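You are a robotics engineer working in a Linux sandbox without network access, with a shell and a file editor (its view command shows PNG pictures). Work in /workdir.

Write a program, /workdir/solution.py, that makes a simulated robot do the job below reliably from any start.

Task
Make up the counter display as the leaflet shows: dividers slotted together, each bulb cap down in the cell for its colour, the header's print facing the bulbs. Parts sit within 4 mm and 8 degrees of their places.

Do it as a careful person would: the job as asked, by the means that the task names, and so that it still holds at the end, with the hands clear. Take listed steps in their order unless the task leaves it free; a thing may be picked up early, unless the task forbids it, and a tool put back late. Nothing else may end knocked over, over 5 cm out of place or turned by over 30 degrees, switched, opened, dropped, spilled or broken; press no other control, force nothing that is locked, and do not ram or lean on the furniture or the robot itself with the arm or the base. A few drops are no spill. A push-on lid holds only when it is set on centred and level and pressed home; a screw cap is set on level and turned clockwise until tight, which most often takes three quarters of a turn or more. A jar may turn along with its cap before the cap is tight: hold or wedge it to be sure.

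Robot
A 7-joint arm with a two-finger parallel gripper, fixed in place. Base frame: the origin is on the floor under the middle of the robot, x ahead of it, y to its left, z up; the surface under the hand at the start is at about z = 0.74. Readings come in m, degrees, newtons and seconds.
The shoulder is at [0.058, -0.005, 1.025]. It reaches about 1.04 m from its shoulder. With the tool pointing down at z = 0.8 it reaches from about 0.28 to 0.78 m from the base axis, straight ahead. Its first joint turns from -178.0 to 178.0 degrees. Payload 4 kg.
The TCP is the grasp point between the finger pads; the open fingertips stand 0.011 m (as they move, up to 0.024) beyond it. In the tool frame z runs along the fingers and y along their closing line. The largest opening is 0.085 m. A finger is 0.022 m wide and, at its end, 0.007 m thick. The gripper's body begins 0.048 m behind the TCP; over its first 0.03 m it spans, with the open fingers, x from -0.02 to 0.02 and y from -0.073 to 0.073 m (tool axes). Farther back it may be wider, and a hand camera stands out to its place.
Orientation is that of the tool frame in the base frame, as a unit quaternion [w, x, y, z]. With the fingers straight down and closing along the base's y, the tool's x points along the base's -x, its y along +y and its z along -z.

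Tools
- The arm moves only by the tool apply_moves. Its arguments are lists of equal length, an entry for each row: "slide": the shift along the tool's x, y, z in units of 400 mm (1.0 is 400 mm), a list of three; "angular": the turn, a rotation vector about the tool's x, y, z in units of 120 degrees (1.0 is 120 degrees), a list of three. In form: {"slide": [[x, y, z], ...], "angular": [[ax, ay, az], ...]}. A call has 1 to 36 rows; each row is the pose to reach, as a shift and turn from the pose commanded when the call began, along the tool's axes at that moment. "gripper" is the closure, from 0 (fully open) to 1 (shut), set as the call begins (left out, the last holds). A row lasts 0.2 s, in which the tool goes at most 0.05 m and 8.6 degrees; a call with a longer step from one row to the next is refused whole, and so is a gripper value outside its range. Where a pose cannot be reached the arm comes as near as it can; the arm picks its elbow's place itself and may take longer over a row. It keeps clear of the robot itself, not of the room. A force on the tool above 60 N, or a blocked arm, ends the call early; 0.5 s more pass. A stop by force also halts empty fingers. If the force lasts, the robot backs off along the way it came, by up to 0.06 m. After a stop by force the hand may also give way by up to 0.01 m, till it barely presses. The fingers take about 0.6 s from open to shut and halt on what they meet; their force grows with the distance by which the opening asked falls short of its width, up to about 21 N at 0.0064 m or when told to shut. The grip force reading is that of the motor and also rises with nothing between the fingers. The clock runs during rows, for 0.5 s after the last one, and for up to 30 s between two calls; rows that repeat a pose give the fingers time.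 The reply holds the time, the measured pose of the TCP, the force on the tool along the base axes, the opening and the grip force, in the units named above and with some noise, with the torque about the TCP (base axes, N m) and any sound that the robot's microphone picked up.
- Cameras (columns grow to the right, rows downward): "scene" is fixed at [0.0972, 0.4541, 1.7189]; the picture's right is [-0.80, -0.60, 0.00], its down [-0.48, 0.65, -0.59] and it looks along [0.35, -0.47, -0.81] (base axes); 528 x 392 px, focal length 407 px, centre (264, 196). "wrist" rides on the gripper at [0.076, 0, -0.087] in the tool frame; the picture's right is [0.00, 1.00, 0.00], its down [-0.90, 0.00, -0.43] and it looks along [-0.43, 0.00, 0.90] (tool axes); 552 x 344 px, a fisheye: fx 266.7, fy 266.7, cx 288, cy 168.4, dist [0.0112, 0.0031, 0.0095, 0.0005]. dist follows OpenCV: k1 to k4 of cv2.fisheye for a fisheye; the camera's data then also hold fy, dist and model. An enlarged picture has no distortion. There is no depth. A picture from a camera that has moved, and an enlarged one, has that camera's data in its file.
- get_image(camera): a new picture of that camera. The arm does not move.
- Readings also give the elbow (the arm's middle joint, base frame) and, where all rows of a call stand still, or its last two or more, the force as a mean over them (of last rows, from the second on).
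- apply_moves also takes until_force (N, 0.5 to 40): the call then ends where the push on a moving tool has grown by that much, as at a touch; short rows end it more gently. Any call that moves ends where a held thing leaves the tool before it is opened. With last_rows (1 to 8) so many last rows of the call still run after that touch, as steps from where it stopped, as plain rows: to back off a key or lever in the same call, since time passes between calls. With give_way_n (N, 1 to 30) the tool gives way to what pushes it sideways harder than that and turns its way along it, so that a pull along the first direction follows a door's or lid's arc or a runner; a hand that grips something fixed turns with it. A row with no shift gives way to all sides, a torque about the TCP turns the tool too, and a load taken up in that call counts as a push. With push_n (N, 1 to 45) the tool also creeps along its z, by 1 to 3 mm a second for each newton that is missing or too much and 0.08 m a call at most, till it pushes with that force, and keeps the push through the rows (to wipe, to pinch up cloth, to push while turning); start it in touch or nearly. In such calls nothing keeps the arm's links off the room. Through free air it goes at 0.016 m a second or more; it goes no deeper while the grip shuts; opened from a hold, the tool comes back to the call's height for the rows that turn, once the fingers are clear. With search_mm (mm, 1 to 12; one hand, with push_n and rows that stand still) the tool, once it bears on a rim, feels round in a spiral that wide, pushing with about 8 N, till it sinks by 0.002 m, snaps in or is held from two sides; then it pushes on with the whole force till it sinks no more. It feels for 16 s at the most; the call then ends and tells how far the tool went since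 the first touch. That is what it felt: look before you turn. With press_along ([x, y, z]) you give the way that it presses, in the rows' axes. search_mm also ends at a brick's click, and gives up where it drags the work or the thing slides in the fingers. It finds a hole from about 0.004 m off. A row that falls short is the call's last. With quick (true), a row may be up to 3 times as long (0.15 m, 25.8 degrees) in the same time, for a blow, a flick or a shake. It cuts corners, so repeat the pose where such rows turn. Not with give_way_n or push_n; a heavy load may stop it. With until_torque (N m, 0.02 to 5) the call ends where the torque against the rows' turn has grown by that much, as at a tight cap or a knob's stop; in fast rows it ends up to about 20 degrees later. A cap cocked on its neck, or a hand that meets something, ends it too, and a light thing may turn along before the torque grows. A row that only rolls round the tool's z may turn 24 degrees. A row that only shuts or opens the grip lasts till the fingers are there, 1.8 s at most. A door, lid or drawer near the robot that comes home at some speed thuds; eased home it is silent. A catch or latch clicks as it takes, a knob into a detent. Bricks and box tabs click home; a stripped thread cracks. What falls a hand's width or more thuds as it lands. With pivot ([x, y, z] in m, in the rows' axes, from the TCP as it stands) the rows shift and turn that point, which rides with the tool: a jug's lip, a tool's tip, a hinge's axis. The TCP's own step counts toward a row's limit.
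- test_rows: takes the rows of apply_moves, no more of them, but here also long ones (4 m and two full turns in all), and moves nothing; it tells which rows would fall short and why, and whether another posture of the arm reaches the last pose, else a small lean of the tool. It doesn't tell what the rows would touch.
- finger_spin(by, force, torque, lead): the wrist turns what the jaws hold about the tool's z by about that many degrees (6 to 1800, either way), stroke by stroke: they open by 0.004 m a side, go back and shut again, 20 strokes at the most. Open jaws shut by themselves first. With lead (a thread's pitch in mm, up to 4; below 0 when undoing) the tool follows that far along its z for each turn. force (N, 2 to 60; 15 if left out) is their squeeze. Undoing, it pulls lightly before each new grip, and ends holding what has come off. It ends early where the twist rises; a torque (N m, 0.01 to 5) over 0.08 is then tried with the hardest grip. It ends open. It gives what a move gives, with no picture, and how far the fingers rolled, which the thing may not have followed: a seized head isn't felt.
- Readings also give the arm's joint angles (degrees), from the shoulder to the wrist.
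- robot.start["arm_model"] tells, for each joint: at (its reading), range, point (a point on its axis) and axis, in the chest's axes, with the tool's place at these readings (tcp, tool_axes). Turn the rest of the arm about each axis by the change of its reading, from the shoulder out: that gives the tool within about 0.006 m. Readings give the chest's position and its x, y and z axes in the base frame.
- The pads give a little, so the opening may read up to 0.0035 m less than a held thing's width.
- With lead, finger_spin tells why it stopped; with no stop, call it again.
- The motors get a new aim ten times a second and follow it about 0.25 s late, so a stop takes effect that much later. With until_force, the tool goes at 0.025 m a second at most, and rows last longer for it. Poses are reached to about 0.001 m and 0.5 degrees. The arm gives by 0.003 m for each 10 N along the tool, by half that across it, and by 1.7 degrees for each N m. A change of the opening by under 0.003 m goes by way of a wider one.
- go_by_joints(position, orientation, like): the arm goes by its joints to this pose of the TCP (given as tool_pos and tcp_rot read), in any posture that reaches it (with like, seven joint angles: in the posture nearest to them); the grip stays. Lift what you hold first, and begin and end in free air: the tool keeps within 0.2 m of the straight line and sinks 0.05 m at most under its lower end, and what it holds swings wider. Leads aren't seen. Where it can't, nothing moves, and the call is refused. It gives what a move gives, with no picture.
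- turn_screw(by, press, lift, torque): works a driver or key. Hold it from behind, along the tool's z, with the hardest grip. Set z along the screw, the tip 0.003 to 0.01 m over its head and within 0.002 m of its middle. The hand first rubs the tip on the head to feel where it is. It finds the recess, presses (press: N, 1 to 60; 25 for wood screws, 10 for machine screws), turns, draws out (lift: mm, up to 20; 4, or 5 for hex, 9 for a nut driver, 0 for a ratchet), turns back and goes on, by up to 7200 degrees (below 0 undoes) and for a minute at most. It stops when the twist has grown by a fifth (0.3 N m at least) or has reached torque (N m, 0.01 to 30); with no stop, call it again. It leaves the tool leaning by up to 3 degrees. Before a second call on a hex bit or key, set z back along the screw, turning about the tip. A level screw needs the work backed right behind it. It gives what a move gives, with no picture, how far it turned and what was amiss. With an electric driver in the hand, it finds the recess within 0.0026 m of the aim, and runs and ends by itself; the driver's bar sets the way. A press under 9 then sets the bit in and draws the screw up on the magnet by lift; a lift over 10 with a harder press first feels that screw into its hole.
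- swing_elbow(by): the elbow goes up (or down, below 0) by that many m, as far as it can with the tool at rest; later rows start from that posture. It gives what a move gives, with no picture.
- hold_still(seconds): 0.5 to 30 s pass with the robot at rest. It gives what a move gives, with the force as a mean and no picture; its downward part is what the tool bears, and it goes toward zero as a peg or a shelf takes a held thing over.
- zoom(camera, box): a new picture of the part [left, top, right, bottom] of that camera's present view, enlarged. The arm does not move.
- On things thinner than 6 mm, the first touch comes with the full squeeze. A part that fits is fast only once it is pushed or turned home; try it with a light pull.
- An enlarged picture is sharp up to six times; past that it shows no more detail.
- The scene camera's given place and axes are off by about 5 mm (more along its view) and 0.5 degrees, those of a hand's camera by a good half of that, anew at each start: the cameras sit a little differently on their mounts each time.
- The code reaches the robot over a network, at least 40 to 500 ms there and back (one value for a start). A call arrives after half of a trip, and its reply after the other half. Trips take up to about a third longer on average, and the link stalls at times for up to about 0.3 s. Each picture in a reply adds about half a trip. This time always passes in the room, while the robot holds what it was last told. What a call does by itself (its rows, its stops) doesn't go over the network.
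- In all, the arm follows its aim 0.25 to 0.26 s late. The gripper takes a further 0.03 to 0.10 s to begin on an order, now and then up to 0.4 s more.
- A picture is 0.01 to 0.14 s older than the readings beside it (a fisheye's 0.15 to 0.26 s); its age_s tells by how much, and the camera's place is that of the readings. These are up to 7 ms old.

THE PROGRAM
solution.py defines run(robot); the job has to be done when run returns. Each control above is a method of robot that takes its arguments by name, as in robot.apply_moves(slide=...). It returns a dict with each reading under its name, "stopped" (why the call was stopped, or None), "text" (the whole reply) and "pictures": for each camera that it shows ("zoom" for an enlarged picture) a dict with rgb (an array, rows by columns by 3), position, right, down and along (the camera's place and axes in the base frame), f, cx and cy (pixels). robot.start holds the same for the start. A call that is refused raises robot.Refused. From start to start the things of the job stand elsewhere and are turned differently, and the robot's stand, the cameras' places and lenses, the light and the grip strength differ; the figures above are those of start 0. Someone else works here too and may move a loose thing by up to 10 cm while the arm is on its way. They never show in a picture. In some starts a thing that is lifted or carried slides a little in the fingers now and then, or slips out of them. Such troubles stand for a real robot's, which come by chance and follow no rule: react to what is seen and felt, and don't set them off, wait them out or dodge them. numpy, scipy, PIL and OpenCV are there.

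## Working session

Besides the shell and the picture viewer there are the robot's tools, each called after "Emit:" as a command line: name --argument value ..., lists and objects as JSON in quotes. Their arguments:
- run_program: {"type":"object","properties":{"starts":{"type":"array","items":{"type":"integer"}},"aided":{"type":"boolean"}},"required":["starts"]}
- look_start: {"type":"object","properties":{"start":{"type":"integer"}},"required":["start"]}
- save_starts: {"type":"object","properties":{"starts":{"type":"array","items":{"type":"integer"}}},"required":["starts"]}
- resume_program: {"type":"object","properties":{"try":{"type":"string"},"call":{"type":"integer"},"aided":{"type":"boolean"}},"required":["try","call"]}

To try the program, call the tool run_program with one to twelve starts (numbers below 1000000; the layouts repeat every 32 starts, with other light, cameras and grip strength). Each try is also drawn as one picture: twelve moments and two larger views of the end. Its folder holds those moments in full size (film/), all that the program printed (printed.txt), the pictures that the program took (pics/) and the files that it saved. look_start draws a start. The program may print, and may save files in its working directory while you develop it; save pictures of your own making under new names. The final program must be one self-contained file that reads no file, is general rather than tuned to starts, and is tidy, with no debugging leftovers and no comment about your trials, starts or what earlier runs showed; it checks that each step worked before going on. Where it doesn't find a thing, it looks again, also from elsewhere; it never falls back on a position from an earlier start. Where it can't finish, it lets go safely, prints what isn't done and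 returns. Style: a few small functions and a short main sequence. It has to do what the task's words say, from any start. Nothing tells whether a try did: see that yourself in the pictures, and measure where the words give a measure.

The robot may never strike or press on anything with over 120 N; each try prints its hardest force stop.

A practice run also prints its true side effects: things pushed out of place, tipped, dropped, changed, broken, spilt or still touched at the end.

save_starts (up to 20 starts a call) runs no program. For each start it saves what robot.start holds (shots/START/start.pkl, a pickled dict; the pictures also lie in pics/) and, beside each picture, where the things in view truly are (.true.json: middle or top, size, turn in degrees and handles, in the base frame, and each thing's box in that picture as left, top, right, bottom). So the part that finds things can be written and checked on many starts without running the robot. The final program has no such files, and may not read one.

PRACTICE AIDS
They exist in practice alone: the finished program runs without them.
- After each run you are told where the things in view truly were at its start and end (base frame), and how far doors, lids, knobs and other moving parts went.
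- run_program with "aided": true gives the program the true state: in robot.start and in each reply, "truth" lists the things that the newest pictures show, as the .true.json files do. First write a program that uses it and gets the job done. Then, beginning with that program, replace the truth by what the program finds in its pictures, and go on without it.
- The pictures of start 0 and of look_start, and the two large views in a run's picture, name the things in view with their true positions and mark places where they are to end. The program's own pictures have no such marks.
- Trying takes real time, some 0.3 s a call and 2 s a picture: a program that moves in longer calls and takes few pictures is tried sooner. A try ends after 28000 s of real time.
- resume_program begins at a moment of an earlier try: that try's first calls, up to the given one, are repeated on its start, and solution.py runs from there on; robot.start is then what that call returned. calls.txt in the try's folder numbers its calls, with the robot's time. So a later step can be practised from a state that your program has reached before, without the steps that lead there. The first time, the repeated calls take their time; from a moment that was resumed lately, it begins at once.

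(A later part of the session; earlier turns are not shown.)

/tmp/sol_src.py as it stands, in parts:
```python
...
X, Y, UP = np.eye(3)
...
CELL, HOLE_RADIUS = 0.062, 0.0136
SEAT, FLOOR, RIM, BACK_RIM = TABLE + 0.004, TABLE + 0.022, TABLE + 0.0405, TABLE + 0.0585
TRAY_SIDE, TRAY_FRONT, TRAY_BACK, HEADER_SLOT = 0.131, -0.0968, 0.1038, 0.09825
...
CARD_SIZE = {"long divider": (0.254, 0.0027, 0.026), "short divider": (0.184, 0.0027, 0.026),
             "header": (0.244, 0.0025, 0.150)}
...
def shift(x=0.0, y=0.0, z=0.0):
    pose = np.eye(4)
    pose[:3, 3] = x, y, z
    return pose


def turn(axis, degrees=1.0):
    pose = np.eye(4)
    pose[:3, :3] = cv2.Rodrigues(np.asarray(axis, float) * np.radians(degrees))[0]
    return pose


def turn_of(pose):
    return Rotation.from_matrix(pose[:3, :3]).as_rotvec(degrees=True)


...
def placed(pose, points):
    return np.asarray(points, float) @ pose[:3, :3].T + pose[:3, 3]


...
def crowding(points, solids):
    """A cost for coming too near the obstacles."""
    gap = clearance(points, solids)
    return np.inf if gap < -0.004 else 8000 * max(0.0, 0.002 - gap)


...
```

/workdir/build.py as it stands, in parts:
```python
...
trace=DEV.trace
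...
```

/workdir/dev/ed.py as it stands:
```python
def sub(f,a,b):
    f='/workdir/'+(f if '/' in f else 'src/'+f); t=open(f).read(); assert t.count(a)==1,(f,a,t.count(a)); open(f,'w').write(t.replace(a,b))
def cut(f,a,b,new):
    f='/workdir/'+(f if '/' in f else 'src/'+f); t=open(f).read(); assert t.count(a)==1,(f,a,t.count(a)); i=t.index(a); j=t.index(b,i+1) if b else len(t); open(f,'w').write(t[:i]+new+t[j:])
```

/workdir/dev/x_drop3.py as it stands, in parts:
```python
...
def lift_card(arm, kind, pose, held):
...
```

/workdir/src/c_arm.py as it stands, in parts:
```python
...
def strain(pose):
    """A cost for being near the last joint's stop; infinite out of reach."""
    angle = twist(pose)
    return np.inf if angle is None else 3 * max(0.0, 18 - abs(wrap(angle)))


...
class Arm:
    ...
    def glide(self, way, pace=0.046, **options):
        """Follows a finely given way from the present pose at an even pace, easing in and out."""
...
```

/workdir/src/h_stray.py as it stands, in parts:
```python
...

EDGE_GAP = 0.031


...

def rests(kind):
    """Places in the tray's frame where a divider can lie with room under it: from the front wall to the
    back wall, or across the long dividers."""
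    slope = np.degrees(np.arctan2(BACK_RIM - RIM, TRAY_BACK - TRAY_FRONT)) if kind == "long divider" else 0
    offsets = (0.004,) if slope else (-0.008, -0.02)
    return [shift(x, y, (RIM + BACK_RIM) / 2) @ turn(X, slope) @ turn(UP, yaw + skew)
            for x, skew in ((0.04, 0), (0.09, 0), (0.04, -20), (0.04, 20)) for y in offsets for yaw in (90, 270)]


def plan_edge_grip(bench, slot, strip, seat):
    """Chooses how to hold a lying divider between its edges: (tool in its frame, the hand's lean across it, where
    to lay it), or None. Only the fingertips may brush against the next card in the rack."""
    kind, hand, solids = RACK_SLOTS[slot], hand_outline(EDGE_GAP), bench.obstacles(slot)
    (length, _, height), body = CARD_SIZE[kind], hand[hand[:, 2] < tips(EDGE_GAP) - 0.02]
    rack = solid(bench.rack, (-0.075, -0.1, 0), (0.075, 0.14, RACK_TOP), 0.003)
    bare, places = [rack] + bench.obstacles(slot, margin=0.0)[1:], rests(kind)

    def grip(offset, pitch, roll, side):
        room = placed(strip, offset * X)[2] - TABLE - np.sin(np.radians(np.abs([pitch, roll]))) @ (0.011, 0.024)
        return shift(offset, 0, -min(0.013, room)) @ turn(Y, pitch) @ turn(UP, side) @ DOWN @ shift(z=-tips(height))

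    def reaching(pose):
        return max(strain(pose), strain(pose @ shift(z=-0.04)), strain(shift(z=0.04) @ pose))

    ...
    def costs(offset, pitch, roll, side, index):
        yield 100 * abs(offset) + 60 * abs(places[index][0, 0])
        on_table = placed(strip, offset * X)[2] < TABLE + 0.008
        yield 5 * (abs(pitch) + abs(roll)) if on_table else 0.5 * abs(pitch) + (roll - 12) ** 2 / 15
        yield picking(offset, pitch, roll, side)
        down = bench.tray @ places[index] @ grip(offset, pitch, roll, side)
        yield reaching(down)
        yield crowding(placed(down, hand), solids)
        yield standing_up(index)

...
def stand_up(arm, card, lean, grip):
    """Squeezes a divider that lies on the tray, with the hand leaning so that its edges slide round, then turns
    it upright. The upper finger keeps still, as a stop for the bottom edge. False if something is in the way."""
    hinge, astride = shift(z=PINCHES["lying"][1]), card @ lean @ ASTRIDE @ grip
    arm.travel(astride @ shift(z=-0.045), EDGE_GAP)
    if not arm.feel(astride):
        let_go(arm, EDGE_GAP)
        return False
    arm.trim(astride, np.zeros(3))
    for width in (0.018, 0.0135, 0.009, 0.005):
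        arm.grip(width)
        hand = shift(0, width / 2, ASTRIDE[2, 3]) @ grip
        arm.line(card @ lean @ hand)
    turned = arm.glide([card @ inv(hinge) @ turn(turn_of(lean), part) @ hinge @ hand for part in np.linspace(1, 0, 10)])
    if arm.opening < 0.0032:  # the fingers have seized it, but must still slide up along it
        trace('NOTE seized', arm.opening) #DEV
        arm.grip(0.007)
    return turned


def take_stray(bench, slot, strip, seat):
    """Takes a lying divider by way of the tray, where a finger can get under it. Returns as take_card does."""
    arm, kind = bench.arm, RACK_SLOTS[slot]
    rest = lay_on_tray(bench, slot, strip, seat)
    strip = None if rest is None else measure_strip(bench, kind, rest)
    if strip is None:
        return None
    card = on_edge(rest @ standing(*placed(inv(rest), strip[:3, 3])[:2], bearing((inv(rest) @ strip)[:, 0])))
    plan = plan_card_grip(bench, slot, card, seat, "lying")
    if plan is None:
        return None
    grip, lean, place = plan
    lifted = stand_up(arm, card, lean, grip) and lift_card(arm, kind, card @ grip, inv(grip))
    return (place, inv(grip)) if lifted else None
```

```bash
cd /workdir; cat src/a_head.py; grep -n -B14 -A6 -m1 -E "untangle|go_by_joints" runs/065_start1006/log.txt | cut -c1-230
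```

```text
"""Makes up the counter display: the dividers, the bulbs by the leaflet's plan, then the header card."""
import contextlib
import functools
import heapq
import itertools

import cv2
import numpy as np
from numpy.linalg import inv, norm
from scipy.optimize import least_squares
from scipy.spatial.transform import Rotation

X, Y, UP = np.eye(3)
TABLE = 0.74

# The tray's frame lies under the middle of its cells: x along the rows, y toward the header's slot.
CELL, HOLE_RADIUS = 0.062, 0.0136
SEAT, FLOOR, RIM, BACK_RIM = TABLE + 0.004, TABLE + 0.022, TABLE + 0.0405, TABLE + 0.0585
TRAY_SIDE, TRAY_FRONT, TRAY_BACK, HEADER_SLOT = 0.131, -0.0968, 0.1038, 0.09825
TRAY_PARTS = [(-TRAY_SIDE, TRAY_SIDE, TRAY_FRONT, TRAY_BACK, FLOOR), (-TRAY_SIDE, TRAY_SIDE, TRAY_FRONT, -0.093, RIM),
              (-TRAY_SIDE, -0.124, TRAY_FRONT, TRAY_BACK, RIM), (0.124, TRAY_SIDE, TRAY_FRONT, TRAY_BACK, RIM),
              (-TRAY_SIDE, TRAY_SIDE, 0.093, TRAY_BACK, RIM), (-TRAY_SIDE, TRAY_SIDE, 0.1, TRAY_BACK, BACK_RIM)]
CELLS = [((column - 1.5) * CELL, (1 - row) * CELL, 0.0) for row in range(3) for column in range(4)]

# A card's frame lies in the middle of its top edge, x along it. Sizes are length, thickness, height.
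CARD_SIZE = {"long divider": (0.254, 0.0027, 0.026), "short divider": (0.184, 0.0027, 0.026),
             "header": (0.244, 0.0025, 0.150)}
NOTCHES = {"long divider": (-CELL, 0, CELL), "short divider": (-CELL / 2, CELL / 2)}  # in the top, in the bottom edge
RACK_FOOT, RACK_TOP, CHAMFER = TABLE + 0.008, TABLE + 0.018, 0.0015
RACK_SLOTS = {-0.084: "short divider", -0.042: "short divider", 0.0: "short divider",
              0.042: "long divider", 0.084: "long divider", 0.125: "header"}
LAST_SLOT = max(RACK_SLOTS)

# A bulb's frame lies in the middle of its globe, z away from the cap.
GLOBE, STEM, CAP_RADIUS = 0.0225, 0.050, 0.013
LYING, LEANING = 76, 50  # its tilt flat on the table, and the tilt taken for one that rests on something else
HUES = {"red": (4, 16), "yellow": (54, 13), "green": (112, 26), "blue": (216, 16)}
TRAY_TINT = (1.04, 1.0, 0.93)  # the tray's cream, in the light that the hues are given for
CONTRASTS = {"red": (1, -1, 0), "yellow": (1, 0, -1), "green": (0, 1, -1.45), "blue": (0, -1, 1)}

# The leaflet's frame lies under the middle of its plan "from above", x to the reader's right.
PLAN_PITCH, PLAN_HEIGHT, LEAFLET_LEAN = 0.0211, TABLE + 0.0435, 30


class Unfinished(Exception):
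    """A step could not be done."""


class Slipped(Exception):
    """The thing in the hand has left it."""


# ---------------------------------------------------------------- geometry

def unit(v):
    return v / np.maximum(norm(v, axis=-1, keepdims=True), 1e-12)


def bearing(v):
    return np.degrees(np.arctan2(v[1], v[0]))


def wrap(degrees):
    return (degrees + 180) % 360 - 180


def shift(x=0.0, y=0.0, z=0.0):
    pose = np.eye(4)
    pose[:3, 3] = x, y, z
    return pose


def turn(axis, degrees=1.0):
    pose = np.eye(4)
    pose[:3, :3] = cv2.Rodrigues(np.asarray(axis, float) * np.radians(degrees))[0]
    return pose


def turn_of(pose):
    return Rotation.from_matrix(pose[:3, :3]).as_rotvec(degrees=True)


def standing(x, y, yaw):
    return shift(x, y) @ turn(UP, yaw)


def placed(pose, points):
    return np.asarray(points, float) @ pose[:3, :3].T + pose[:3, 3]


def between(a, b, share):
    step = inv(a) @ b
    return a @ shift(*step[:3, 3] * share) @ turn(turn_of(step), share)


def apart(a, b):
    """How far two poses differ, in m, with a degree counted as a millimetre."""
    return max(norm(a[:3, 3] - b[:3, 3]), norm(turn_of(inv(a) @ b)) / 1000)


def box(x0, x1, y0, y1, z=0.0):
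    return np.array([[x0, y0, z], [x1, y0, z], [x1, y1, z], [x0, y1, z]])


def grid(xs, ys, z=0.0):
    return np.array([[(x, y, z) for x in xs] for y in ys])


def ring(radius, count):
    angles = np.arange(count) * 2 * np.pi / count
    return radius * np.c_[np.cos(angles), np.sin(angles), np.zeros(count)]


def strokes(corners, count):
    """Short strokes (pairs of points) spread along each side of a polygon."""
    shares = (np.arange(count)[:, None, None] + np.array([[0.5], [0.6]])) / count
    return np.concatenate([a + shares * (b - a) for a, b in zip(corners, np.roll(corners, -1, 0))])


def solid(pose, low, high, rounding=0.0):
    """An obstacle: a box between two corners in the given frame, grown by the rounding."""
    return pose @ shift(*np.add(low, high) / 2), np.subtract(high, low) / 2, rounding


def clearance(points, solids):
    least, columns = np.inf, np.vstack([points.T, np.ones(len(points))])
    for pose, half, rounding in solids:
        beyond = np.abs(inv(pose)[:3] @ columns) - half[:, None]
        depth = beyond.max(0).min()
        if depth - rounding < least:
            least = min(least, (depth if depth < 0 else norm(beyond.clip(0), axis=0).min()) - rounding)
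    return least


def cheapest(options, costs):
    """The option that costs least, or None. costs(*option) yields its costs, the quickly known ones first."""
    queue = [(0.0, i, option, costs(*option)) for i, option in enumerate(options)]
    while queue[0][0] < np.inf:
        total, i, option, rest = queue[0]
        cost = next(rest, None)
        if cost is None:
            trace('GRIP', option, total) #DEV
            return option
        heapq.heapreplace(queue, (total + cost, i, option, rest))
    return None
1:NOTE untangle [124.9, -40.7, 82.9, 91.7, 40.4, 93.2, 138.6]
2-  #1 apply_moves {'rows': 4} t=2.5 p=[0.4549, -0.0034, 1.0716] F=[-0.3, -0.3, -0.5] T=[0.0, -0.02, 0.0] w=0.0853 g=0.0 j=[125, -40, 82, 90, 40, 95, 139]  
3-  #2 apply_moves {'rows': 5} t=4.2 p=[0.5092, -0.0014, 1.0798] F=[0.1, -0.6, -0.7] T=[-0.01, -0.01, 0.0] w=0.0853 g=0.2 j=[134, -43, 89, 79, 44, 99, 142]  
4-  #3 go_by_joints {'position': [np.float64(0.509985263721812), np.float64(-0.0036417623771112756), np.float64(1.08)], 'orientation': [np.float64(6.123233995736766e-17), np.float64(0.0), np.float64(1.0), np.float64(0.0)], 'like':
5-  #4 apply_moves {'rows': 17} t=25.2 p=[0.5282, 0.1527, 1.053] F=[0.2, 0.1, 0.4] T=[0.01, 0.0, 0.03] w=0.0853 g=0.0 j=[9, 26, -14, 72, 6, 83, -75]  
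6-  #5 apply_moves {'rows': 17} t=29.3 p=[0.4879, 0.3211, 1.0255] F=[0.3, -0.3, -0.5] T=[0.0, -0.02, 0.0] w=0.0853 g=0.1 j=[16, 38, -43, 65, 25, 85, 25]  
7-  #6 apply_moves {'rows': 17} t=33.4 p=[0.4017, 0.4574, 1.0007] F=[-0.9, -0.1, -0.1] T=[0.0, 0.03, -0.04] w=0.0853 g=0.0 j=[29, 51, -64, 59, 44, 92, 113]  
```

```bash
cd /workdir; cp -r src /tmp/src_065; python build.py; (time python dev/t_rests.py > /tmp/rests_old.txt) 2>&1 | grep real
python - <<'E'
import sys; sys.path.insert(0,'dev')
from ed import *
cut('src/h_stray.py','def rests(kind):','def plan_edge_grip','''def rests(kind):
    """Places in the tray's frame where a divider can lie with room under it: from the front wall to the
    back wall, or across the long dividers with its bottom edge between their notches."""
    slope = np.degrees(np.arctan2(BACK_RIM - RIM, TRAY_BACK - TRAY_FRONT)) if kind == "long divider" else 0
    offsets, near, edge = ((0.004,), 0.04, 0) if slope else ((-0.008, -0.02), CELL / 2, CARD_SIZE[kind][2] / 2)
    return [shift(x, y, (RIM + BACK_RIM) / 2) @ turn(X, slope) @ turn(UP, yaw + skew) @ shift(y=edge)
            for x, skew in ((near, 0), (0.09, 0), (near, -20), (near, 20)) for y in offsets for yaw in (90, 270)]


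''')
E
sed -n 40,56p src/h_stray.py; python build.py; python dev/t_rests.py > /tmp/rests_new.txt; paste /tmp/rests_old.txt /tmp/rests_new.txt
```

```text
1620 lines
real	3m26.549s


def rests(kind):
    """Places in the tray's frame where a divider can lie with room under it: from the front wall to the
    back wall, or across the long dividers with its bottom edge between their notches."""
    slope = np.degrees(np.arctan2(BACK_RIM - RIM, TRAY_BACK - TRAY_FRONT)) if kind == "long divider" else 0
    offsets, near, edge = ((0.004,), 0.04, 0) if slope else ((-0.008, -0.02), CELL / 2, CARD_SIZE[kind][2] / 2)
    return [shift(x, y, (RIM + BACK_RIM) / 2) @ turn(X, slope) @ turn(UP, yaw + skew) @ shift(y=edge)
            for x, skew in ((near, 0), (0.09, 0), (near, -20), (near, 20)) for y in offsets for yaw in (90, 270)]


def plan_edge_grip(bench, slot, strip, seat):
    """Chooses how to hold a lying divider between its edges: (tool in its frame, the hand's lean across it, where
    to lay it), or None. Only the fingertips may brush against the next card in the rack."""
    kind, hand, solids = RACK_SLOTS[slot], hand_outline(EDGE_GAP), bench.obstacles(slot)
    (length, _, height), body = CARD_SIZE[kind], hand[hand[:, 2] < tips(EDGE_GAP) - 0.02]
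    rack = solid(bench.rack, (-0.075, -0.1, 0), (0.075, 0.14, RACK_TOP), 0.003)
1620 lines
(0, ['', 'xxxxxxxx', 'xxxxxxxxxxxx', '', '.x.xxxxx....'])	(0, ['', 'xxxxxxxx', 'xxxxxxxxxxx.', '', '.x.x.x.x....'])
(1, ['', 'xxxxxxxx', 'xxxxxxxxxxxx', '', '.x.xxxxx..x.'])	(1, ['', 'xxxxxxxx', 'xxxxxxxxxxx.', '', '.x.x.x.x....'])
(2, ['', 'xxxxxxxx', 'xxxxxxxxxxxx', '', '.x.xxxxx..x.'])	(2, ['', 'xxxxxxxx', 'xxxxxxxxxxx.', '', '.x.x.x.x....'])
(3, ['', 'xxxxxxxx', 'xx.xx...x.x.', '', '.x.xx.....x.'])	(3, ['', 'xxxxxxxx', 'xx.xx...x.x.', '', '.x.x........'])
(4, ['', 'xxxxxxxx', 'xxxxxxxxxxxx', '', '.x.xxxxx....'])	(4, ['', 'xxxxxxxx', 'xxxxxxxxxxx.', '', '.x.x.x.x....'])
(5, ['', 'xxxxxxxx', 'xxxxxxxxxxxx', '', '.x.xxxxx....'])	(5, ['', 'xxxxxxxx', 'xxxxxxxxxxx.', '', '.x.x.x.x....'])
(6, ['', 'xxxxxxxx', 'xxxxxxxxxxxx', '', '.x.xxxxx..x.'])	(6, ['', 'xxxxxxxx', 'xxxxxxxxxxx.', '', '.x.x.x.x....'])
(7, ['', 'xxxxxxxx', 'xxxxxxxxxxxx', '', '.x.xxxxx....'])	(7, ['', 'xxxxxxxx', 'xxxxxxxxxxx.', '', '.x.x.x.x....'])
(8, ['', 'xxxxxxxx', 'xxxxxxxxxxxx', '', '.x.xxxxx..x.'])	(8, ['', 'xxxxxxxx', 'xxxxxxxxxxx.', '', '.x.x.x.x....'])
(9, ['', 'xxxxxxxx', 'xxxxxxxxxxxx', '', '.x.xxxxx....'])	(9, ['', 'xxxxxxxx', 'xxxxxxxxxxx.', '', '.x.x.x.x....'])
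(10, ['', 'xxx.xxxx', 'xxx.xxx.xxxx', '', '.x..xxx...x.'])	(10, ['', 'xxx.xxxx', 'xxx.xxx.xxx.', '', '.x...x......'])
(11, ['', 'xxxxxxxx', 'xxxxxxxxxxxx', '', '.x.xxxxx....'])	(11, ['', 'xxxxxxxx', 'xxxxxxxxxxx.', '', '.x.x.x.x....'])
(12, ['', 'xxxxxxxx', 'xxxxxxxxxxxx', '', '.x.xxxxx....'])	(12, ['', 'xxxxxxxx', 'xxxxxxxxxxx.', '', '.x.x.x.x....'])
(13, ['', 'xxxxxxxx', 'xxxxxxxxxxxx', '', '.x.xxxxx....'])	(13, ['', 'xxxxxxxx', 'xxxxxxxxxxx.', '', '.x.x.x.x....'])
(14, ['', 'x.x.x.x.', 'x.x.x.x.xxxx', '', '....x.x...x.'])	(14, ['', 'x.x.x.x.', 'x.x.x.x.xxx.', '', '............'])
(15, ['', 'xxxxxxxx', 'xxxxxxxxxxxx', '', '.x.xxxxx....'])	(15, ['', 'xxxxxxxx', 'xxxxxxxxxxx.', '', '.x.x.x.x....'])
(16, ['', 'xxx.xxxx', 'xxx.xxx.xxxx', '', '.x..xxx...x.'])	(16, ['', 'xxx.xxxx', 'xxx.x.x.x...', '', '.x..........'])
(17, ['', 'xxxxxxxx', 'xxxxxxxxxxxx', '', '.x.xxxxx....'])	(17, ['', 'xxxxxxxx', 'xxxxxxxxxxx.', '', '.x.x.x.x....'])
(18, ['', 'x.x.x.x.', 'x.x.x.x.xxxx', '', '....x.x...x.'])	(18, ['', 'x.x.x.x.', 'x.x.x.x.xxx.', '', '............'])
(19, ['', 'xxx.xxxx', 'xxx.xxx.xxxx', '', '.x..xxx...x.'])	(19, ['', 'xxx.xxxx', 'xxx.x.x.xxx.', '', '.x..........'])
(20, ['', 'xxxxxxx.', 'xxx.xxx.xxxx', '', '.x..xxx...x.'])	(20, ['', 'xxxxxxx.', 'xxx.xxx.xxx.', '', '.x...x......'])
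(21, ['', 'xxxxxxxx', 'xx.xx...x.x.', '', '.x.xx.....x.'])	(21, ['', 'xxxxxxxx', 'xx.xx...x...', '', '.x.x........'])
(22, ['', 'xxxxxxxx', 'xx.xx...x.xx', '', '.x.xx.....x.'])	(22, ['', 'xxxxxxxx', 'xx.xx.....x.', '', '.x.x........'])
(23, ['', 'xxxxxxxx', 'xxxxxxxxxxxx', '', '.x.xxxxx..x.'])	(23, ['', 'xxxxxxxx', 'xxxxxxxxxxx.', '', '.x.x.x.x....'])
(24, ['', 'xxxxxxxx', 'xxxxxxxxxxxx', '', '.x.xxxxx....'])	(24, ['', 'xxxxxxxx', 'xxxxxxxxxxx.', '', '.x.x.x.x....'])
(25, ['', 'xxxxxxxx', 'xxxxxxxxxxxx', '', '.x.xxxxx....'])	(25, ['', 'xxxxxxxx', 'xxxxxxxxxxx.', '', '.x.x.x.x....'])
(26, ['', 'xxxxxxxx', 'xxxxxxxxxxxx', '', '.x.xxxxx....'])	(26, ['', 'xxxxxxxx', 'xxxxxxxxxxx.', '', '.x.x.x.x....'])
(27, ['', 'x.x.xxx.', 'x.x.x.x.xxxx', '', '....x.x...x.'])	(27, ['', 'x.x.xxx.', 'x.x.x.x.xxx.', '', '............'])
(28, ['', '.x.x.x.x', '.x.x.x......', '', '.x.x.x......'])	(28, ['', '.x.x.x.x', '.x.x.x......', '', '.x.x.x......'])
(29, ['', 'xxxxxxxx', 'xxxxxxxxxxxx', '', '.x.xxxxx....'])	(29, ['', 'xxxxxxxx', 'xxxxxxxxxxx.', '', '.x.x.x.x....'])
(30, ['', '.xxxxx.x', '.x.x.x.x....', '', '.x.x.x.x....'])	(30, ['', '.xxxxx.x', '.x.x.x.x....', '', '.x.x.x.x....'])
(31, ['', 'xxxxxxxx', 'xxxxxxxxxxxx', '', '.x.xxxxx....'])	(31, ['', 'xxxxxxxx', 'xxxxxxxxxxx.', '', '.x.x.x.x....'])
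```

```bash
cd /workdir; python - <<'E'
import sys; sys.path.insert(0,'dev')
from ed import *
sub('src/h_stray.py','''    return [shift(x, y, (RIM + BACK_RIM) / 2) @ turn(X, slope) @ turn(UP, yaw + skew) @ shift(y=edge)
            for x, skew in ((near, 0), (0.09, 0), (near, -20), (near, 20)) for y in offsets for yaw in (90, 270)]
''','''    lines = ((near, 0), (0.09, 0), (0.103, 0), (near, -20), (near, 20))
    return [shift(x, y, (RIM + BACK_RIM) / 2) @ turn(X, slope) @ turn(UP, yaw + skew) @ shift(y=edge)
            for x, skew in lines for y in offsets for yaw in (90, 270)]
''')
sub('src/h_stray.py','(0.018, 0.0135, 0.009, 0.005)','(0.019, 0.015, 0.011, 0.007)')
sub('src/h_stray.py','''    turned = arm.glide([card @ inv(hinge) @ turn(turn_of(lean), part) @ hinge @ hand for part in np.linspace(1, 0, 10)])
    if arm.opening < 0.0032:  # the fingers have seized it, but must still slide up along it
        trace('NOTE seized', arm.opening) #DEV
        arm.grip(0.007)
    return turned
''','''    return arm.glide([card @ inv(hinge) @ turn(turn_of(lean), part) @ hinge @ hand for part in np.linspace(1, 0, 10)])
''')
sub('src/h_stray.py','''    lifted = stand_up(arm, card, lean, grip) and lift_card(arm, kind, card @ grip, inv(grip))
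''','''    pinches = [card @ grip, shift(z=-CARD_SIZE[kind][2] / 2) @ card @ grip]  # it may sink into a notch
    lifted = stand_up(arm, card, lean, grip) and any(lift_card(arm, kind, pinch, inv(grip)) for pinch in pinches)
''')
E
python build.py dev/x_drop3.py; tail -42 src/h_stray.py
```

```text
1657 lines
    arm.load = placed(held, outline)
    arm.line(shift(z=0.035) @ arm.pose, 0.008)
    aim(bench, rest, held, outline, lambda view, strip: None)
    arm.feel(shift(z=-0.004) @ bench.tray @ rest @ inv(held), 3.0)
    if arm.opening < height / 2:
        trace('NOTE flipped') #DEV
        arm.line(shift(z=0.004) @ arm.pose @ held @ turn(X, 30) @ inv(held))
    let_go(arm, EDGE_GAP + 0.004)
    return bench.tray @ rest


def stand_up(arm, card, lean, grip):
    """Squeezes a divider that lies on the tray, with the hand leaning so that its edges slide round, then turns
    it upright. The upper finger keeps still, as a stop for the bottom edge. False if something is in the way."""
    hinge, astride = shift(z=PINCHES["lying"][1]), card @ lean @ ASTRIDE @ grip
    arm.travel(astride @ shift(z=-0.045), EDGE_GAP)
    if not arm.feel(astride):
        let_go(arm, EDGE_GAP)
        return False
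    arm.trim(astride, np.zeros(3))
    for width in (0.019, 0.015, 0.011, 0.007):
        arm.grip(width)
        hand = shift(0, width / 2, ASTRIDE[2, 3]) @ grip
        arm.line(card @ lean @ hand)
    return arm.glide([card @ inv(hinge) @ turn(turn_of(lean), part) @ hinge @ hand for part in np.linspace(1, 0, 10)])


def take_stray(bench, slot, strip, seat):
    """Takes a lying divider by way of the tray, where a finger can get under it. Returns as take_card does."""
    arm, kind = bench.arm, RACK_SLOTS[slot]
    rest = lay_on_tray(bench, slot, strip, seat)
    strip = None if rest is None else measure_strip(bench, kind, rest)
    if strip is None:
        return None
    card = on_edge(rest @ standing(*placed(inv(rest), strip[:3, 3])[:2], bearing((inv(rest) @ strip)[:, 0])))
    plan = plan_card_grip(bench, slot, card, seat, "lying")
    if plan is None:
        return None
    grip, lean, place = plan
    pinches = [card @ grip, shift(z=-CARD_SIZE[kind][2] / 2) @ card @ grip]  # it may sink into a notch
    lifted = stand_up(arm, card, lean, grip) and any(lift_card(arm, kind, pinch, inv(grip)) for pinch in pinches)
    return (place, inv(grip)) if lifted else None
```

Emit:
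run_program --starts '[1015,1019,1028,1004,1022,1014]' --aided true

```text
start 1015: the program ran to its end; ended at 522 s after 236 calls; force stops 0; side effects: none; picture: runs/066_start1015/film.png
truly, at the start (base frame, m): display tray middle [0.419, 0.126, 0.769], turned 90.0 degrees; long divider middle [0.562, 0.423, 0.761], turned -98.0 degrees; long divider middle [0.604, 0.417, 0.761], turned -98.0 degrees; short divider middle [0.437, 0.44, 0.761], turned -98.0 degrees; short divider middle [0.479, 0.434, 0.761], turned -98.0 degrees; short divider middle [0.52, 0.429, 0.761], turned -98.0 degrees; header card middle [0.643, 0.412, 0.823], turned -98.0 degrees; yellow party bulb middle [0.621, -0.147, 0.776], turned 7.0 degrees; blue party bulb middle [0.306, -0.217, 0.776], turned -64.0 degrees; green party bulb middle [0.665, -0.065, 0.776], turned -108.0 degrees; red party bulb middle [0.574, 0.035, 0.776], turned -57.0 degrees; blue party bulb middle [0.44, -0.055, 0.776], turned 128.0 degrees; green party bulb middle [0.413, -0.4, 0.776], turned 166.0 degrees; red party bulb middle [0.546, -0.375, 0.776], turned 3.0 degrees; yellow party bulb middle [0.619, -0.223, 0.776], turned 66.0 degrees; green party bulb middle [0.413, -0.298, 0.78], turned -90.0 degrees
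truly, at the end (base frame, m): display tray middle [0.419, 0.126, 0.769], turned 90.0 degrees; long divider middle [0.392, 0.125, 0.775], turned -90.0 degrees; long divider middle [0.454, 0.125, 0.775], turned 90.0 degrees; short divider middle [0.423, 0.187, 0.775], turned 180.0 degrees; short divider middle [0.423, 0.125, 0.775], turned -180.0 degrees; short divider middle [0.423, 0.063, 0.775], turned 180.0 degrees; header card middle [0.642, 0.412, 0.823], turned -98.0 degrees; yellow party bulb middle [0.621, -0.147, 0.776], turned 7.0 degrees; blue party bulb middle [0.306, -0.217, 0.776], turned -64.0 degrees; green party bulb middle [0.665, -0.065, 0.776], turned -108.0 degrees; red party bulb middle [0.574, 0.035, 0.776], turned -57.0 degrees; blue party bulb middle [0.44, -0.055, 0.776], turned 128.0 degrees; green party bulb middle [0.413, -0.4, 0.776], turned 166.0 degrees; red party bulb middle [0.546, -0.375, 0.776], turned 3.0 degrees; yellow party bulb middle [0.619, -0.223, 0.776], turned 66.0 degrees; green party bulb middle [0.413, -0.298, 0.78], turned -90.0 degrees
Going after a long divider again: staged.
Going after a long divider again: a thing slipped out of the fingers.
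Going after a long divider again: staged.
Going after a short divider again: staged.
Going after a short divider again: staged.
Going after a short divider again: staged.
DONE 5
calls 236 real s 425

start 1019: the program ran to its end; ended at 709 s after 242 calls; force stops 0; side effects: none; picture: runs/066_start1019/film.png
truly, at the start (base frame, m): display tray middle [0.263, 0.509, 0.769], turned 45.0 degrees; long divider middle [0.054, 0.736, 0.761], turned -58.0 degrees; long divider middle [0.09, 0.758, 0.761], turned -58.0 degrees; short divider middle [-0.053, 0.67, 0.761], turned -58.0 degrees; short divider middle [-0.017, 0.692, 0.761], turned -58.0 degrees; short divider middle [0.019, 0.714, 0.761], turned -58.0 degrees; header card middle [0.124, 0.778, 0.823], turned -58.0 degrees; yellow party bulb middle [0.631, 0.09, 0.776], turned 81.0 degrees; blue party bulb middle [0.493, 0.035, 0.776], turned -35.0 degrees; green party bulb middle [0.729, 0.224, 0.776], turned -161.0 degrees; red party bulb middle [0.375, 0.394, 0.776], turned -90.0 degrees; blue party bulb middle [0.546, 0.412, 0.776], turned -43.0 degrees; green party bulb middle [0.306, 0.334, 0.776], turned 32.0 degrees; red party bulb middle [0.416, 0.122, 0.776], turned -99.0 degrees; yellow party bulb middle [0.638, 0.373, 0.776], turned -5.0 degrees; green party bulb middle [0.503, 0.152, 0.78], turned -45.0 degrees
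truly, at the end (base frame, m): display tray middle [0.263, 0.509, 0.769], turned 45.0 degrees; long divider middle [0.244, 0.528, 0.775], turned -135.0 degrees; long divider middle [0.295, 0.535, 0.802], turned 136.0 degrees; short divider middle [-0.051, 0.67, 0.761], turned -58.0 degrees; short divider middle [-0.016, 0.692, 0.761], turned -58.0 degrees; short divider middle [0.02, 0.714, 0.761], turned -58.0 degrees; header card middle [0.129, 0.782, 0.823], turned -58.0 degrees; red party bulb middle [0.375, 0.394, 0.776], turned -90.0 degrees; blue party bulb middle [0.546, 0.412, 0.776], turned -43.0 degrees; green party bulb middle [0.306, 0.334, 0.776], turned 32.0 degrees; red party bulb middle [0.416, 0.122, 0.776], turned -99.0 degrees; yellow party bulb middle [0.638, 0.373, 0.776], turned -5.0 degrees; green party bulb middle [0.503, 0.152, 0.78], turned -45.0 degrees; red party bulb middle [0.027, 0.463, 0.776], turned -155.0 degrees; yellow party bulb middle [0.297, 0.23, 0.776], turned -114.0 degrees; blue party bulb middle [0.154, 0.351, 0.776], turned -20.0 degrees
Going after a long divider again: staged.
Going after a long divider again: staged.
UNFINISHED a long divider could not be taken
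DONE 1
calls 242 real s 600

start 1028: the program ran to its end; ended at 580 s after 274 calls; force stops 0; side effects: none; picture: runs/066_start1028/film.png
truly, at the start (base frame, m): display tray middle [0.335, 0.365, 0.769], turned -37.0 degrees; long divider middle [0.136, 0.588, 0.761], turned -58.0 degrees; long divider middle [0.171, 0.61, 0.761], turned -58.0 degrees; short divider middle [0.03, 0.52, 0.761], turned -58.0 degrees; short divider middle [0.065, 0.543, 0.761], turned -58.0 degrees; short divider middle [0.101, 0.565, 0.761], turned -58.0 degrees; header card middle [0.205, 0.632, 0.823], turned -58.0 degrees; yellow party bulb middle [0.443, 0.494, 0.776], turned 157.0 degrees; blue party bulb middle [0.352, 0.114, 0.776], turned -96.0 degrees; green party bulb middle [0.83, 0.253, 0.776], turned 73.0 degrees; red party bulb middle [0.677, 0.363, 0.776], turned -154.0 degrees; blue party bulb middle [0.573, 0.457, 0.776], turned 129.0 degrees; green party bulb middle [0.455, 0.081, 0.776], turned -55.0 degrees; red party bulb middle [0.662, -0.069, 0.776], turned -72.0 degrees; yellow party bulb middle [0.549, 0.197, 0.78], turned -46.0 degrees; green party bulb middle [0.551, -0.049, 0.776], turned -47.0 degrees
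truly, at the end (base frame, m): display tray middle [0.33, 0.368, 0.769], turned -36.0 degrees; long divider middle [0.348, 0.389, 0.775], turned -36.0 degrees; long divider middle [0.311, 0.339, 0.775], turned -36.0 degrees; short divider middle [0.379, 0.327, 0.775], turned 54.0 degrees; short divider middle [0.329, 0.364, 0.775], turned 54.0 degrees; short divider middle [0.279, 0.401, 0.775], turned -126.0 degrees; header card middle [0.205, 0.629, 0.823], turned -58.0 degrees; yellow party bulb middle [0.443, 0.494, 0.776], turned 157.0 degrees; blue party bulb middle [0.352, 0.114, 0.776], turned -96.0 degrees; green party bulb middle [0.83, 0.253, 0.776], turned 73.0 degrees; red party bulb middle [0.677, 0.363, 0.776], turned -154.0 degrees; blue party bulb middle [0.573, 0.457, 0.776], turned 129.0 degrees; green party bulb middle [0.455, 0.081, 0.776], turned -55.0 degrees; red party bulb middle [0.662, -0.069, 0.776], turned -72.0 degrees; yellow party bulb middle [0.549, 0.197, 0.78], turned -46.0 degrees; green party bulb middle [0.551, -0.049, 0.776], turned -47.0 degrees
Going after a long divider again: staged.
Going after a long divider again: staged.
Going after a short divider again: staged.
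Going after a short divider again: staged.
Going after a short divider again: staged.
DONE 5
calls 274 real s 472

start 1004: the program ran to its end; ended at 526 s after 247 calls; force stops 0; side effects: none; picture: runs/066_start1004/film.png
truly, at the start (base frame, m): display tray middle [0.381, 0.393, 0.769], turned -29.0 degrees; long divider middle [0.198, 0.669, 0.761], turned -66.0 degrees; long divider middle [0.236, 0.686, 0.761], turned -66.0 degrees; short divider middle [0.082, 0.618, 0.761], turned -66.0 degrees; short divider middle [0.121, 0.635, 0.761], turned -66.0 degrees; short divider middle [0.159, 0.652, 0.761], turned -66.0 degrees; header card middle [0.273, 0.702, 0.823], turned -66.0 degrees; yellow party bulb middle [0.617, 0.468, 0.776], turned 119.0 degrees; blue party bulb middle [0.715, 0.005, 0.776], turned 146.0 degrees; green party bulb middle [0.732, 0.169, 0.78], turned -45.0 degrees; red party bulb middle [0.6, 0.301, 0.78], turned -45.0 degrees; blue party bulb middle [0.818, 0.257, 0.776], turned 42.0 degrees; green party bulb middle [0.616, 0.0, 0.776], turned 102.0 degrees; red party bulb middle [0.497, 0.562, 0.776], turned -3.0 degrees; yellow party bulb middle [0.6, 0.213, 0.78], turned -45.0 degrees; green party bulb middle [0.505, 0.104, 0.776], turned 7.0 degrees
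truly, at the end (base frame, m): display tray middle [0.379, 0.392, 0.769], turned -30.0 degrees; long divider middle [0.393, 0.415, 0.775], turned -30.0 degrees; long divider middle [0.362, 0.361, 0.775], turned -30.0 degrees; short divider middle [0.432, 0.357, 0.775], turned 60.0 degrees; short divider middle [0.378, 0.389, 0.775], turned -120.0 degrees; short divider middle [0.324, 0.42, 0.775], turned 60.0 degrees; header card middle [0.273, 0.701, 0.823], turned -67.0 degrees; yellow party bulb middle [0.617, 0.468, 0.776], turned 119.0 degrees; blue party bulb middle [0.715, 0.005, 0.776], turned 146.0 degrees; green party bulb middle [0.732, 0.169, 0.78], turned -45.0 degrees; red party bulb middle [0.6, 0.301, 0.78], turned -45.0 degrees; blue party bulb middle [0.818, 0.257, 0.776], turned 42.0 degrees; green party bulb middle [0.616, 0.0, 0.776], turned 102.0 degrees; red party bulb middle [0.497, 0.562, 0.776], turned -3.0 degrees; yellow party bulb middle [0.6, 0.213, 0.78], turned -45.0 degrees; green party bulb middle [0.505, 0.104, 0.776], turned 7.0 degrees
Going after a long divider again: staged.
Going after a long divider again: staged.
Going after a short divider again: staged.
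Going after a short divider again: staged.
Going after a short divider again: staged.
DONE 5
calls 247 real s 437

start 1022: the program ran to its end; ended at 575 s after 247 calls; force stops 0; side effects: none; picture: runs/066_start1022/film.png
truly, at the start (base frame, m): display tray middle [0.349, 0.519, 0.769], turned -141.0 degrees; long divider middle [0.128, 0.718, 0.761], turned -37.0 degrees; long divider middle [0.154, 0.751, 0.761], turned -37.0 degrees; short divider middle [0.052, 0.618, 0.761], turned -37.0 degrees; short divider middle [0.077, 0.651, 0.761], turned -37.0 degrees; short divider middle [0.103, 0.684, 0.761], turned -37.0 degrees; header card middle [0.178, 0.783, 0.823], turned -37.0 degrees; yellow party bulb middle [0.538, 0.292, 0.78], turned -45.0 degrees; blue party bulb middle [0.242, 0.218, 0.776], turned -107.0 degrees; green party bulb middle [0.688, 0.455, 0.776], turned -29.0 degrees; red party bulb middle [0.494, 0.336, 0.78], turned -45.0 degrees; blue party bulb middle [0.466, 0.044, 0.776], turned -96.0 degrees; green party bulb middle [0.411, 0.101, 0.776], turned -127.0 degrees; red party bulb middle [0.681, 0.146, 0.776], turned 71.0 degrees; yellow party bulb middle [0.206, 0.38, 0.776], turned 136.0 degrees; green party bulb middle [0.62, 0.324, 0.776], turned 28.0 degrees
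truly, at the end (base frame, m): display tray middle [0.348, 0.52, 0.769], turned -142.0 degrees; long divider middle [0.365, 0.499, 0.775], turned 38.0 degrees; long divider middle [0.326, 0.548, 0.775], turned -142.0 degrees; short divider middle [0.297, 0.485, 0.775], turned -51.0 degrees; short divider middle [0.346, 0.523, 0.775], turned -51.0 degrees; short divider middle [0.394, 0.562, 0.775], turned -51.0 degrees; header card middle [0.178, 0.782, 0.823], turned -37.0 degrees; yellow party bulb middle [0.538, 0.292, 0.78], turned -45.0 degrees; blue party bulb middle [0.242, 0.218, 0.776], turned -107.0 degrees; green party bulb middle [0.688, 0.455, 0.776], turned -29.0 degrees; red party bulb middle [0.494, 0.336, 0.78], turned -45.0 degrees; blue party bulb middle [0.466, 0.044, 0.776], turned -96.0 degrees; green party bulb middle [0.411, 0.101, 0.776], turned -127.0 degrees; red party bulb middle [0.681, 0.146, 0.776], turned 71.0 degrees; yellow party bulb middle [0.206, 0.38, 0.776], turned 136.0 degrees; green party bulb middle [0.62, 0.324, 0.776], turned 28.0 degrees
Going after a long divider again: staged.
Going after a long divider again: staged.
Going after a short divider again: staged.
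Going after a short divider again: staged.
Going after a short divider again: staged.
DONE 5
calls 247 real s 449

start 1014: the program ran to its end; ended at 464 s after 233 calls; force stops 0; side effects: none; picture: runs/066_start1014/film.png
truly, at the start (base frame, m): display tray middle [0.43, -0.037, 0.769], turned 7.0 degrees; long divider middle [0.612, 0.304, 0.761], turned -79.0 degrees; long divider middle [0.654, 0.312, 0.761], turned -79.0 degrees; short divider middle [0.489, 0.28, 0.761], turned -79.0 degrees; short divider middle [0.53, 0.288, 0.761], turned -79.0 degrees; short divider middle [0.571, 0.296, 0.761], turned -79.0 degrees; header card middle [0.692, 0.32, 0.823], turned -79.0 degrees; yellow party bulb middle [0.314, -0.452, 0.776], turned 70.0 degrees; blue party bulb middle [0.64, 0.075, 0.776], turned 147.0 degrees; green party bulb middle [0.549, -0.516, 0.776], turned 118.0 degrees; red party bulb middle [0.658, -0.255, 0.776], turned -159.0 degrees; blue party bulb middle [0.669, -0.099, 0.776], turned -108.0 degrees; green party bulb middle [0.475, -0.398, 0.78], turned -90.0 degrees; red party bulb middle [0.589, -0.388, 0.776], turned -9.0 degrees; yellow party bulb middle [0.314, -0.291, 0.776], turned 113.0 degrees; green party bulb middle [0.413, -0.398, 0.78], turned -90.0 degrees
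truly, at the end (base frame, m): display tray middle [0.43, -0.038, 0.769], turned 7.0 degrees; long divider middle [0.428, -0.011, 0.775], turned -173.0 degrees; long divider middle [0.436, -0.073, 0.775], turned 7.0 degrees; short divider middle [0.494, -0.035, 0.775], turned -83.0 degrees; short divider middle [0.432, -0.042, 0.775], turned -83.0 degrees; short divider middle [0.37, -0.049, 0.775], turned -83.0 degrees; header card middle [0.69, 0.318, 0.823], turned -80.0 degrees; yellow party bulb middle [0.314, -0.452, 0.776], turned 70.0 degrees; blue party bulb middle [0.64, 0.075, 0.776], turned 147.0 degrees; green party bulb middle [0.549, -0.516, 0.776], turned 118.0 degrees; red party bulb middle [0.658, -0.255, 0.776], turned -159.0 degrees; blue party bulb middle [0.669, -0.099, 0.776], turned -108.0 degrees; green party bulb middle [0.475, -0.398, 0.78], turned -90.0 degrees; red party bulb middle [0.589, -0.388, 0.776], turned -9.0 degrees; yellow party bulb middle [0.314, -0.291, 0.776], turned 113.0 degrees; green party bulb middle [0.413, -0.398, 0.78], turned -90.0 degrees
Going after a long divider again: staged.
Going after a long divider again: staged.
Going after a short divider again: staged.
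Going after a short divider again: staged.
Going after a short divider again: staged.
DONE 5
calls 233 real s 402
```

```bash
cd /workdir; grep -n -E "NOTE|GRIP|stray|TRUE strip" runs/066_start1019/log.txt | sed 's/np.float64//g' | cut -c1-210 | sed -n 12,60p
```

```text
70:   TRUE strip err mm [-0.2  0.1 -1.9] {'name': 'long divider', 'centre': [0.328, 0.574, 0.79], 'size': [0.254, 0.003, 0.026], 'yaw': -45.0, 'tilt': 90, 'foot_top_z': [0.778, 0.803]}
71:GRIP ((0.05199999999999996), 180, 0, -45, 0) 31.563373462195127
109:GRIP ((0.05199999999999996), 180, 0, 18, 0) 16.984645797892995
119:NOTE test drop long divider 0.005
122:NOTE card slipped
127:   stray 0.7484957 [0.1031 0.7652 0.742 ]
131:NOTE strip 0.74 [0.105 0.764 0.757] top toward 32 slope 0.1
132:   TRUE strip err mm [-0.3  0.2 -2. ] {'name': 'long divider', 'centre': [0.105, 0.764, 0.755], 'size': [0.254, 0.003, 0.026], 'yaw': -58.0, 'tilt': 116, 'foot_top_z': [0.748, 0.762]}
133:GRIP ((0.06499999999999997), 180, 0, -45, 0) 33.37465170982596
134:GRIP ((0.124), 24, 16, 180, 0) 49.01221084035838
135:NOTE edge plan ((0.124), 24, 16, 180, 0) [12.4, 13.1, 2.1, 0.0, 21.5, 0.0]
140:NOTE edge grip off [-0.0013 -0.0012 -0.0015]
149:NOTE flipped
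162:   stray 0.2423513 [0.2858 0.5509 0.742 ]
166:   stray 0.37553403 [0.2598 0.5369 0.742 ]
169:   stray 0.11708209 [-0.0148  0.6633  0.742 ]
173:   stray 0.2057993 [0.2312 0.6173 0.79  ]
176:   stray 0.2751543 [0.2583 0.5176 0.742 ]
180:   stray 0.21329097 [0.2763 0.5736 0.742 ]
188:GRIP ((-0.052000000000000005), 0, 0, 30, 180) 59.49843909614747
195:   stray 0.33670136 [0.2372 0.5025 0.742 ]
199:   stray 0.42731956 [0.2532 0.5245 0.758 ]
209:   stray 0.079309 [0.2192 0.6173 0.79  ]
213:   stray 0.21635437 [0.2332 0.6173 0.774 ]
216:   stray 0.2349898 [0.2934 0.55   0.742 ]
220:   stray 0.28642356 [0.2414 0.534  0.758 ]
228:GRIP ((-0.052000000000000005), 0, 0, 24, 180) 64.10725526061694
235:   stray 0.31300282 [0.2412 0.5063 0.742 ]
239:   stray 0.3843093 [0.2532 0.5243 0.758 ]
242:   stray 0.22351538 [0.2352 0.6153 0.774 ]
246:   stray 0.11642301 [-0.0148  0.6633  0.742 ]
249:   stray 0.29329196 [0.2414 0.532  0.758 ]
253:   stray 0.24780025 [0.2934 0.548  0.742 ]
261:GRIP ((0.05199999999999996), 180, 20, 24, 0) 35.172649372580004
268:   stray 0.09154053 [-0.0396  0.708   0.742 ]
272:   stray 0.11486841 [0.0224 0.708  0.742 ]
275:   stray 0.20279591 [0.2272 0.6213 0.79  ]
279:   stray 0.09289349 [0.0232 0.6833 0.742 ]
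282:   stray 0.33319014 [0.2863 0.5436 0.742 ]
286:   stray 0.21129107 [0.2763 0.5736 0.742 ]
289:   stray 0.29039046 [0.2394 0.532  0.758 ]
293:   stray 0.23743315 [0.2914 0.544  0.742 ]
301:GRIP ((0.05199999999999996), 180, 20, 24, 0) 35.17566420338536
308:   stray 0.08536271 [-0.0367  0.7052  0.742 ]
312:   stray 0.12042052 [0.0233 0.7052 0.742 ]
315:   stray 0.21090655 [0.2332 0.6193 0.774 ]
319:   stray 0.093349576 [0.0312 0.6713 0.742 ]
322:   stray 0.26716486 [0.2873 0.5446 0.742 ]
326:   stray 0.23835814 [0.2753 0.5746 0.742 ]
```

```bash
cd /workdir; sed -n 136,162p runs/066_start1019/log.txt | sed 's/np.float64//g; s/ T=\[[^]]*\]//' | cut -c1-220; grep -n -B1 "stray 0.2423513" runs/066_start1019/log.txt | cut -c1-60
```

```text
  #83 apply_moves {'gripper': 0.635, 'rows': 20} t=203.5 p=[0.17, 0.6296, 0.8091] F=[0.3, -0.4, 0.4] w=0.0307 g=0.1 j=[69, 46, -12, 96, 10, 12, -139]  
  #84 apply_moves {'rows': 2} t=204.7 p=[0.171, 0.6289, 0.8087] F=[-0.2, -0.6, 0.3] w=0.0307 g=0.1 j=[69, 46, -12, 96, 10, 12, -139]  
  #85 apply_moves {'rows': 2} t=206.0 p=[0.171, 0.629, 0.8087] F=[-0.2, -0.3, -0.1] w=0.0307 g=0.0 j=[69, 46, -12, 96, 10, 12, -139]  
  #86 apply_moves {'until_force': 3.0, 'rows': 14} t=209.7 p=[0.1697, 0.6461, 0.7709] F=[-0.1, -0.2, 0.3] w=0.0307 g=0.1 j=[71, 51, -11, 93, 9, 9, -139]  
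NOTE edge grip off [-0.0013 -0.0012 -0.0015]
  #87 apply_moves {'gripper': 1.0, 'rows': 1} t=211.2 p=[0.1698, 0.6461, 0.7717] F=[0.3, -0.3, 2.1] w=0.0023 g=28.2 j=[71, 51, -11, 93, 9, 9, -139]  
  #88 apply_moves {'rows': 8} t=213.7 p=[0.1715, 0.6467, 0.8082] F=[0.3, -1.2, 0.1] w=0.0023 g=28.2 j=[69, 47, -13, 92, 12, 14, -142]  
  #89 apply_moves {'rows': 22} t=219.1 p=[0.1883, 0.6367, 0.9701] F=[-0.3, 0.4, 0.4] w=0.0023 g=28.6 j=[72, 55, -36, 40, 38, 91, -19]  
  #90 apply_moves {'rows': 13} t=222.6 p=[0.1968, 0.6342, 0.866] F=[0.1, -0.1, 0.3] w=0.0023 g=27.8 j=[79, 72, -37, 22, 48, 104, 44]  
  #91 get_image {'camera': 'wrist'} t=None p=None F=None T=None w=None g=None j=[]  taken
   tray fit [-0.0009 -0.0005 -0.1842] [ 0.  2.  0. 17. 52.] [ 1.  6.  0. 20. 79.]
   held None tray [-0.0009 -0.0005]
  #92 apply_moves {'until_force': 3.0, 'rows': 11} t=226.0 p=[0.1981, 0.6319, 0.8299] F=[-0.7, 0.9, 0.6] w=0.0023 g=27.9 j=[78, 73, -37, 28, 48, 98, 41] stopped in row 9: the force on the tool changed by as much as was a
NOTE flipped
  #93 apply_moves {'rows': 7} t=227.5 p=[0.1993, 0.6325, 0.8306] F=[0.7, -0.9, 0.2] w=0.0023 g=28.0 j=[82, 82, -36, 3, 48, 112, 55]  out of reach, approached as far as the arm can: row 2 (row 2: joint 4 at its end (1 is 
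  #94 apply_moves {'gripper': 0.588, 'rows': 1} t=228.8 p=[0.1992, 0.6326, 0.8308] F=[-0.5, -0.5, 0.7] w=0.035 g=0.0 j=[82, 82, -36, 3, 48, 112, 55]  
  #95 apply_moves {'rows': 5} t=230.0 p=[0.1986, 0.6325, 0.8379] F=[1.5, 0.0, -0.6] w=0.035 g=0.1 j=[83, 82, -36, 1, 48, 113, 56]  out of reach, approached as far as the arm can: row 1 (row 1: joint 4 at its end (1 is at
  #96 apply_moves {'rows': 20} t=235.2 p=[0.2684, 0.5133, 0.9281] F=[-0.1, 0.0, 0.7] w=0.035 g=0.1 j=[53, 42, -28, 73, 20, 70, -37]  
  #97 get_image {'camera': 'wrist'} t=None p=None F=None T=None w=None g=None j=[]  taken
   strip none 0.27085704
  #98 apply_moves {'rows': 18} t=240.7 p=[0.2989, 0.5463, 0.9698] F=[-0.5, 0.2, 0.3] w=0.035 g=0.1 j=[46, 53, -56, 56, 41, 88, 84]  
  #99 apply_moves {'rows': 10} t=243.6 p=[0.3141, 0.5589, 0.9273] F=[-0.3, 0.2, 0.0] w=0.035 g=0.0 j=[44, 60, -63, 55, 50, 88, 134]  
  #100 get_image {'camera': 'wrist'} t=None p=None F=None T=None w=None g=None j=[]  taken
   strip none 0.3176366
  #101 apply_moves {'rows': 6} t=246.8 p=[0.3204, 0.5624, 1.0216] F=[-0.3, -0.6, -0.3] w=0.035 g=0.1 j=[50, 55, -60, 39, 47, 100, 128]  
  #102 get_image {'camera': 'wrist'} t=None p=None F=None T=None w=None g=None j=[]  taken
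   stray 0.2423513 [0.2858 0.5509 0.742 ]
161-  #102 get_image {'camera': 'wrist'} t=None p=None F=Non
162:   stray 0.2423513 [0.2858 0.5509 0.742 ]
```

```bash
cd /workdir; python - <<'E'
import sys; sys.path.insert(0,'dev')
from ed import *
sub('src/h_stray.py','EDGE_GAP = 0.031\n','EDGE_GAP, SLANT = 0.031, turn(X, 30)\n')
sub('src/h_stray.py','''        down = bench.tray @ places[index] @ grip(offset, pitch, roll, side)
        yield reaching(down)
''','''        rest, hold = bench.tray @ places[index], grip(offset, pitch, roll, side)
        yield reaching(rest @ hold) + min(40, strain(shift(z=0.017) @ rest @ SLANT @ hold))
''')
sub('src/h_stray.py','yield crowding(placed(down, hand), solids)','yield crowding(placed(rest @ hold, hand), solids)')
sub('src/h_stray.py','held @ turn(X, 30) @ inv(held)','held @ SLANT @ inv(held)')
E
python build.py dev/x_drop3.py
```

```text
1657 lines
```

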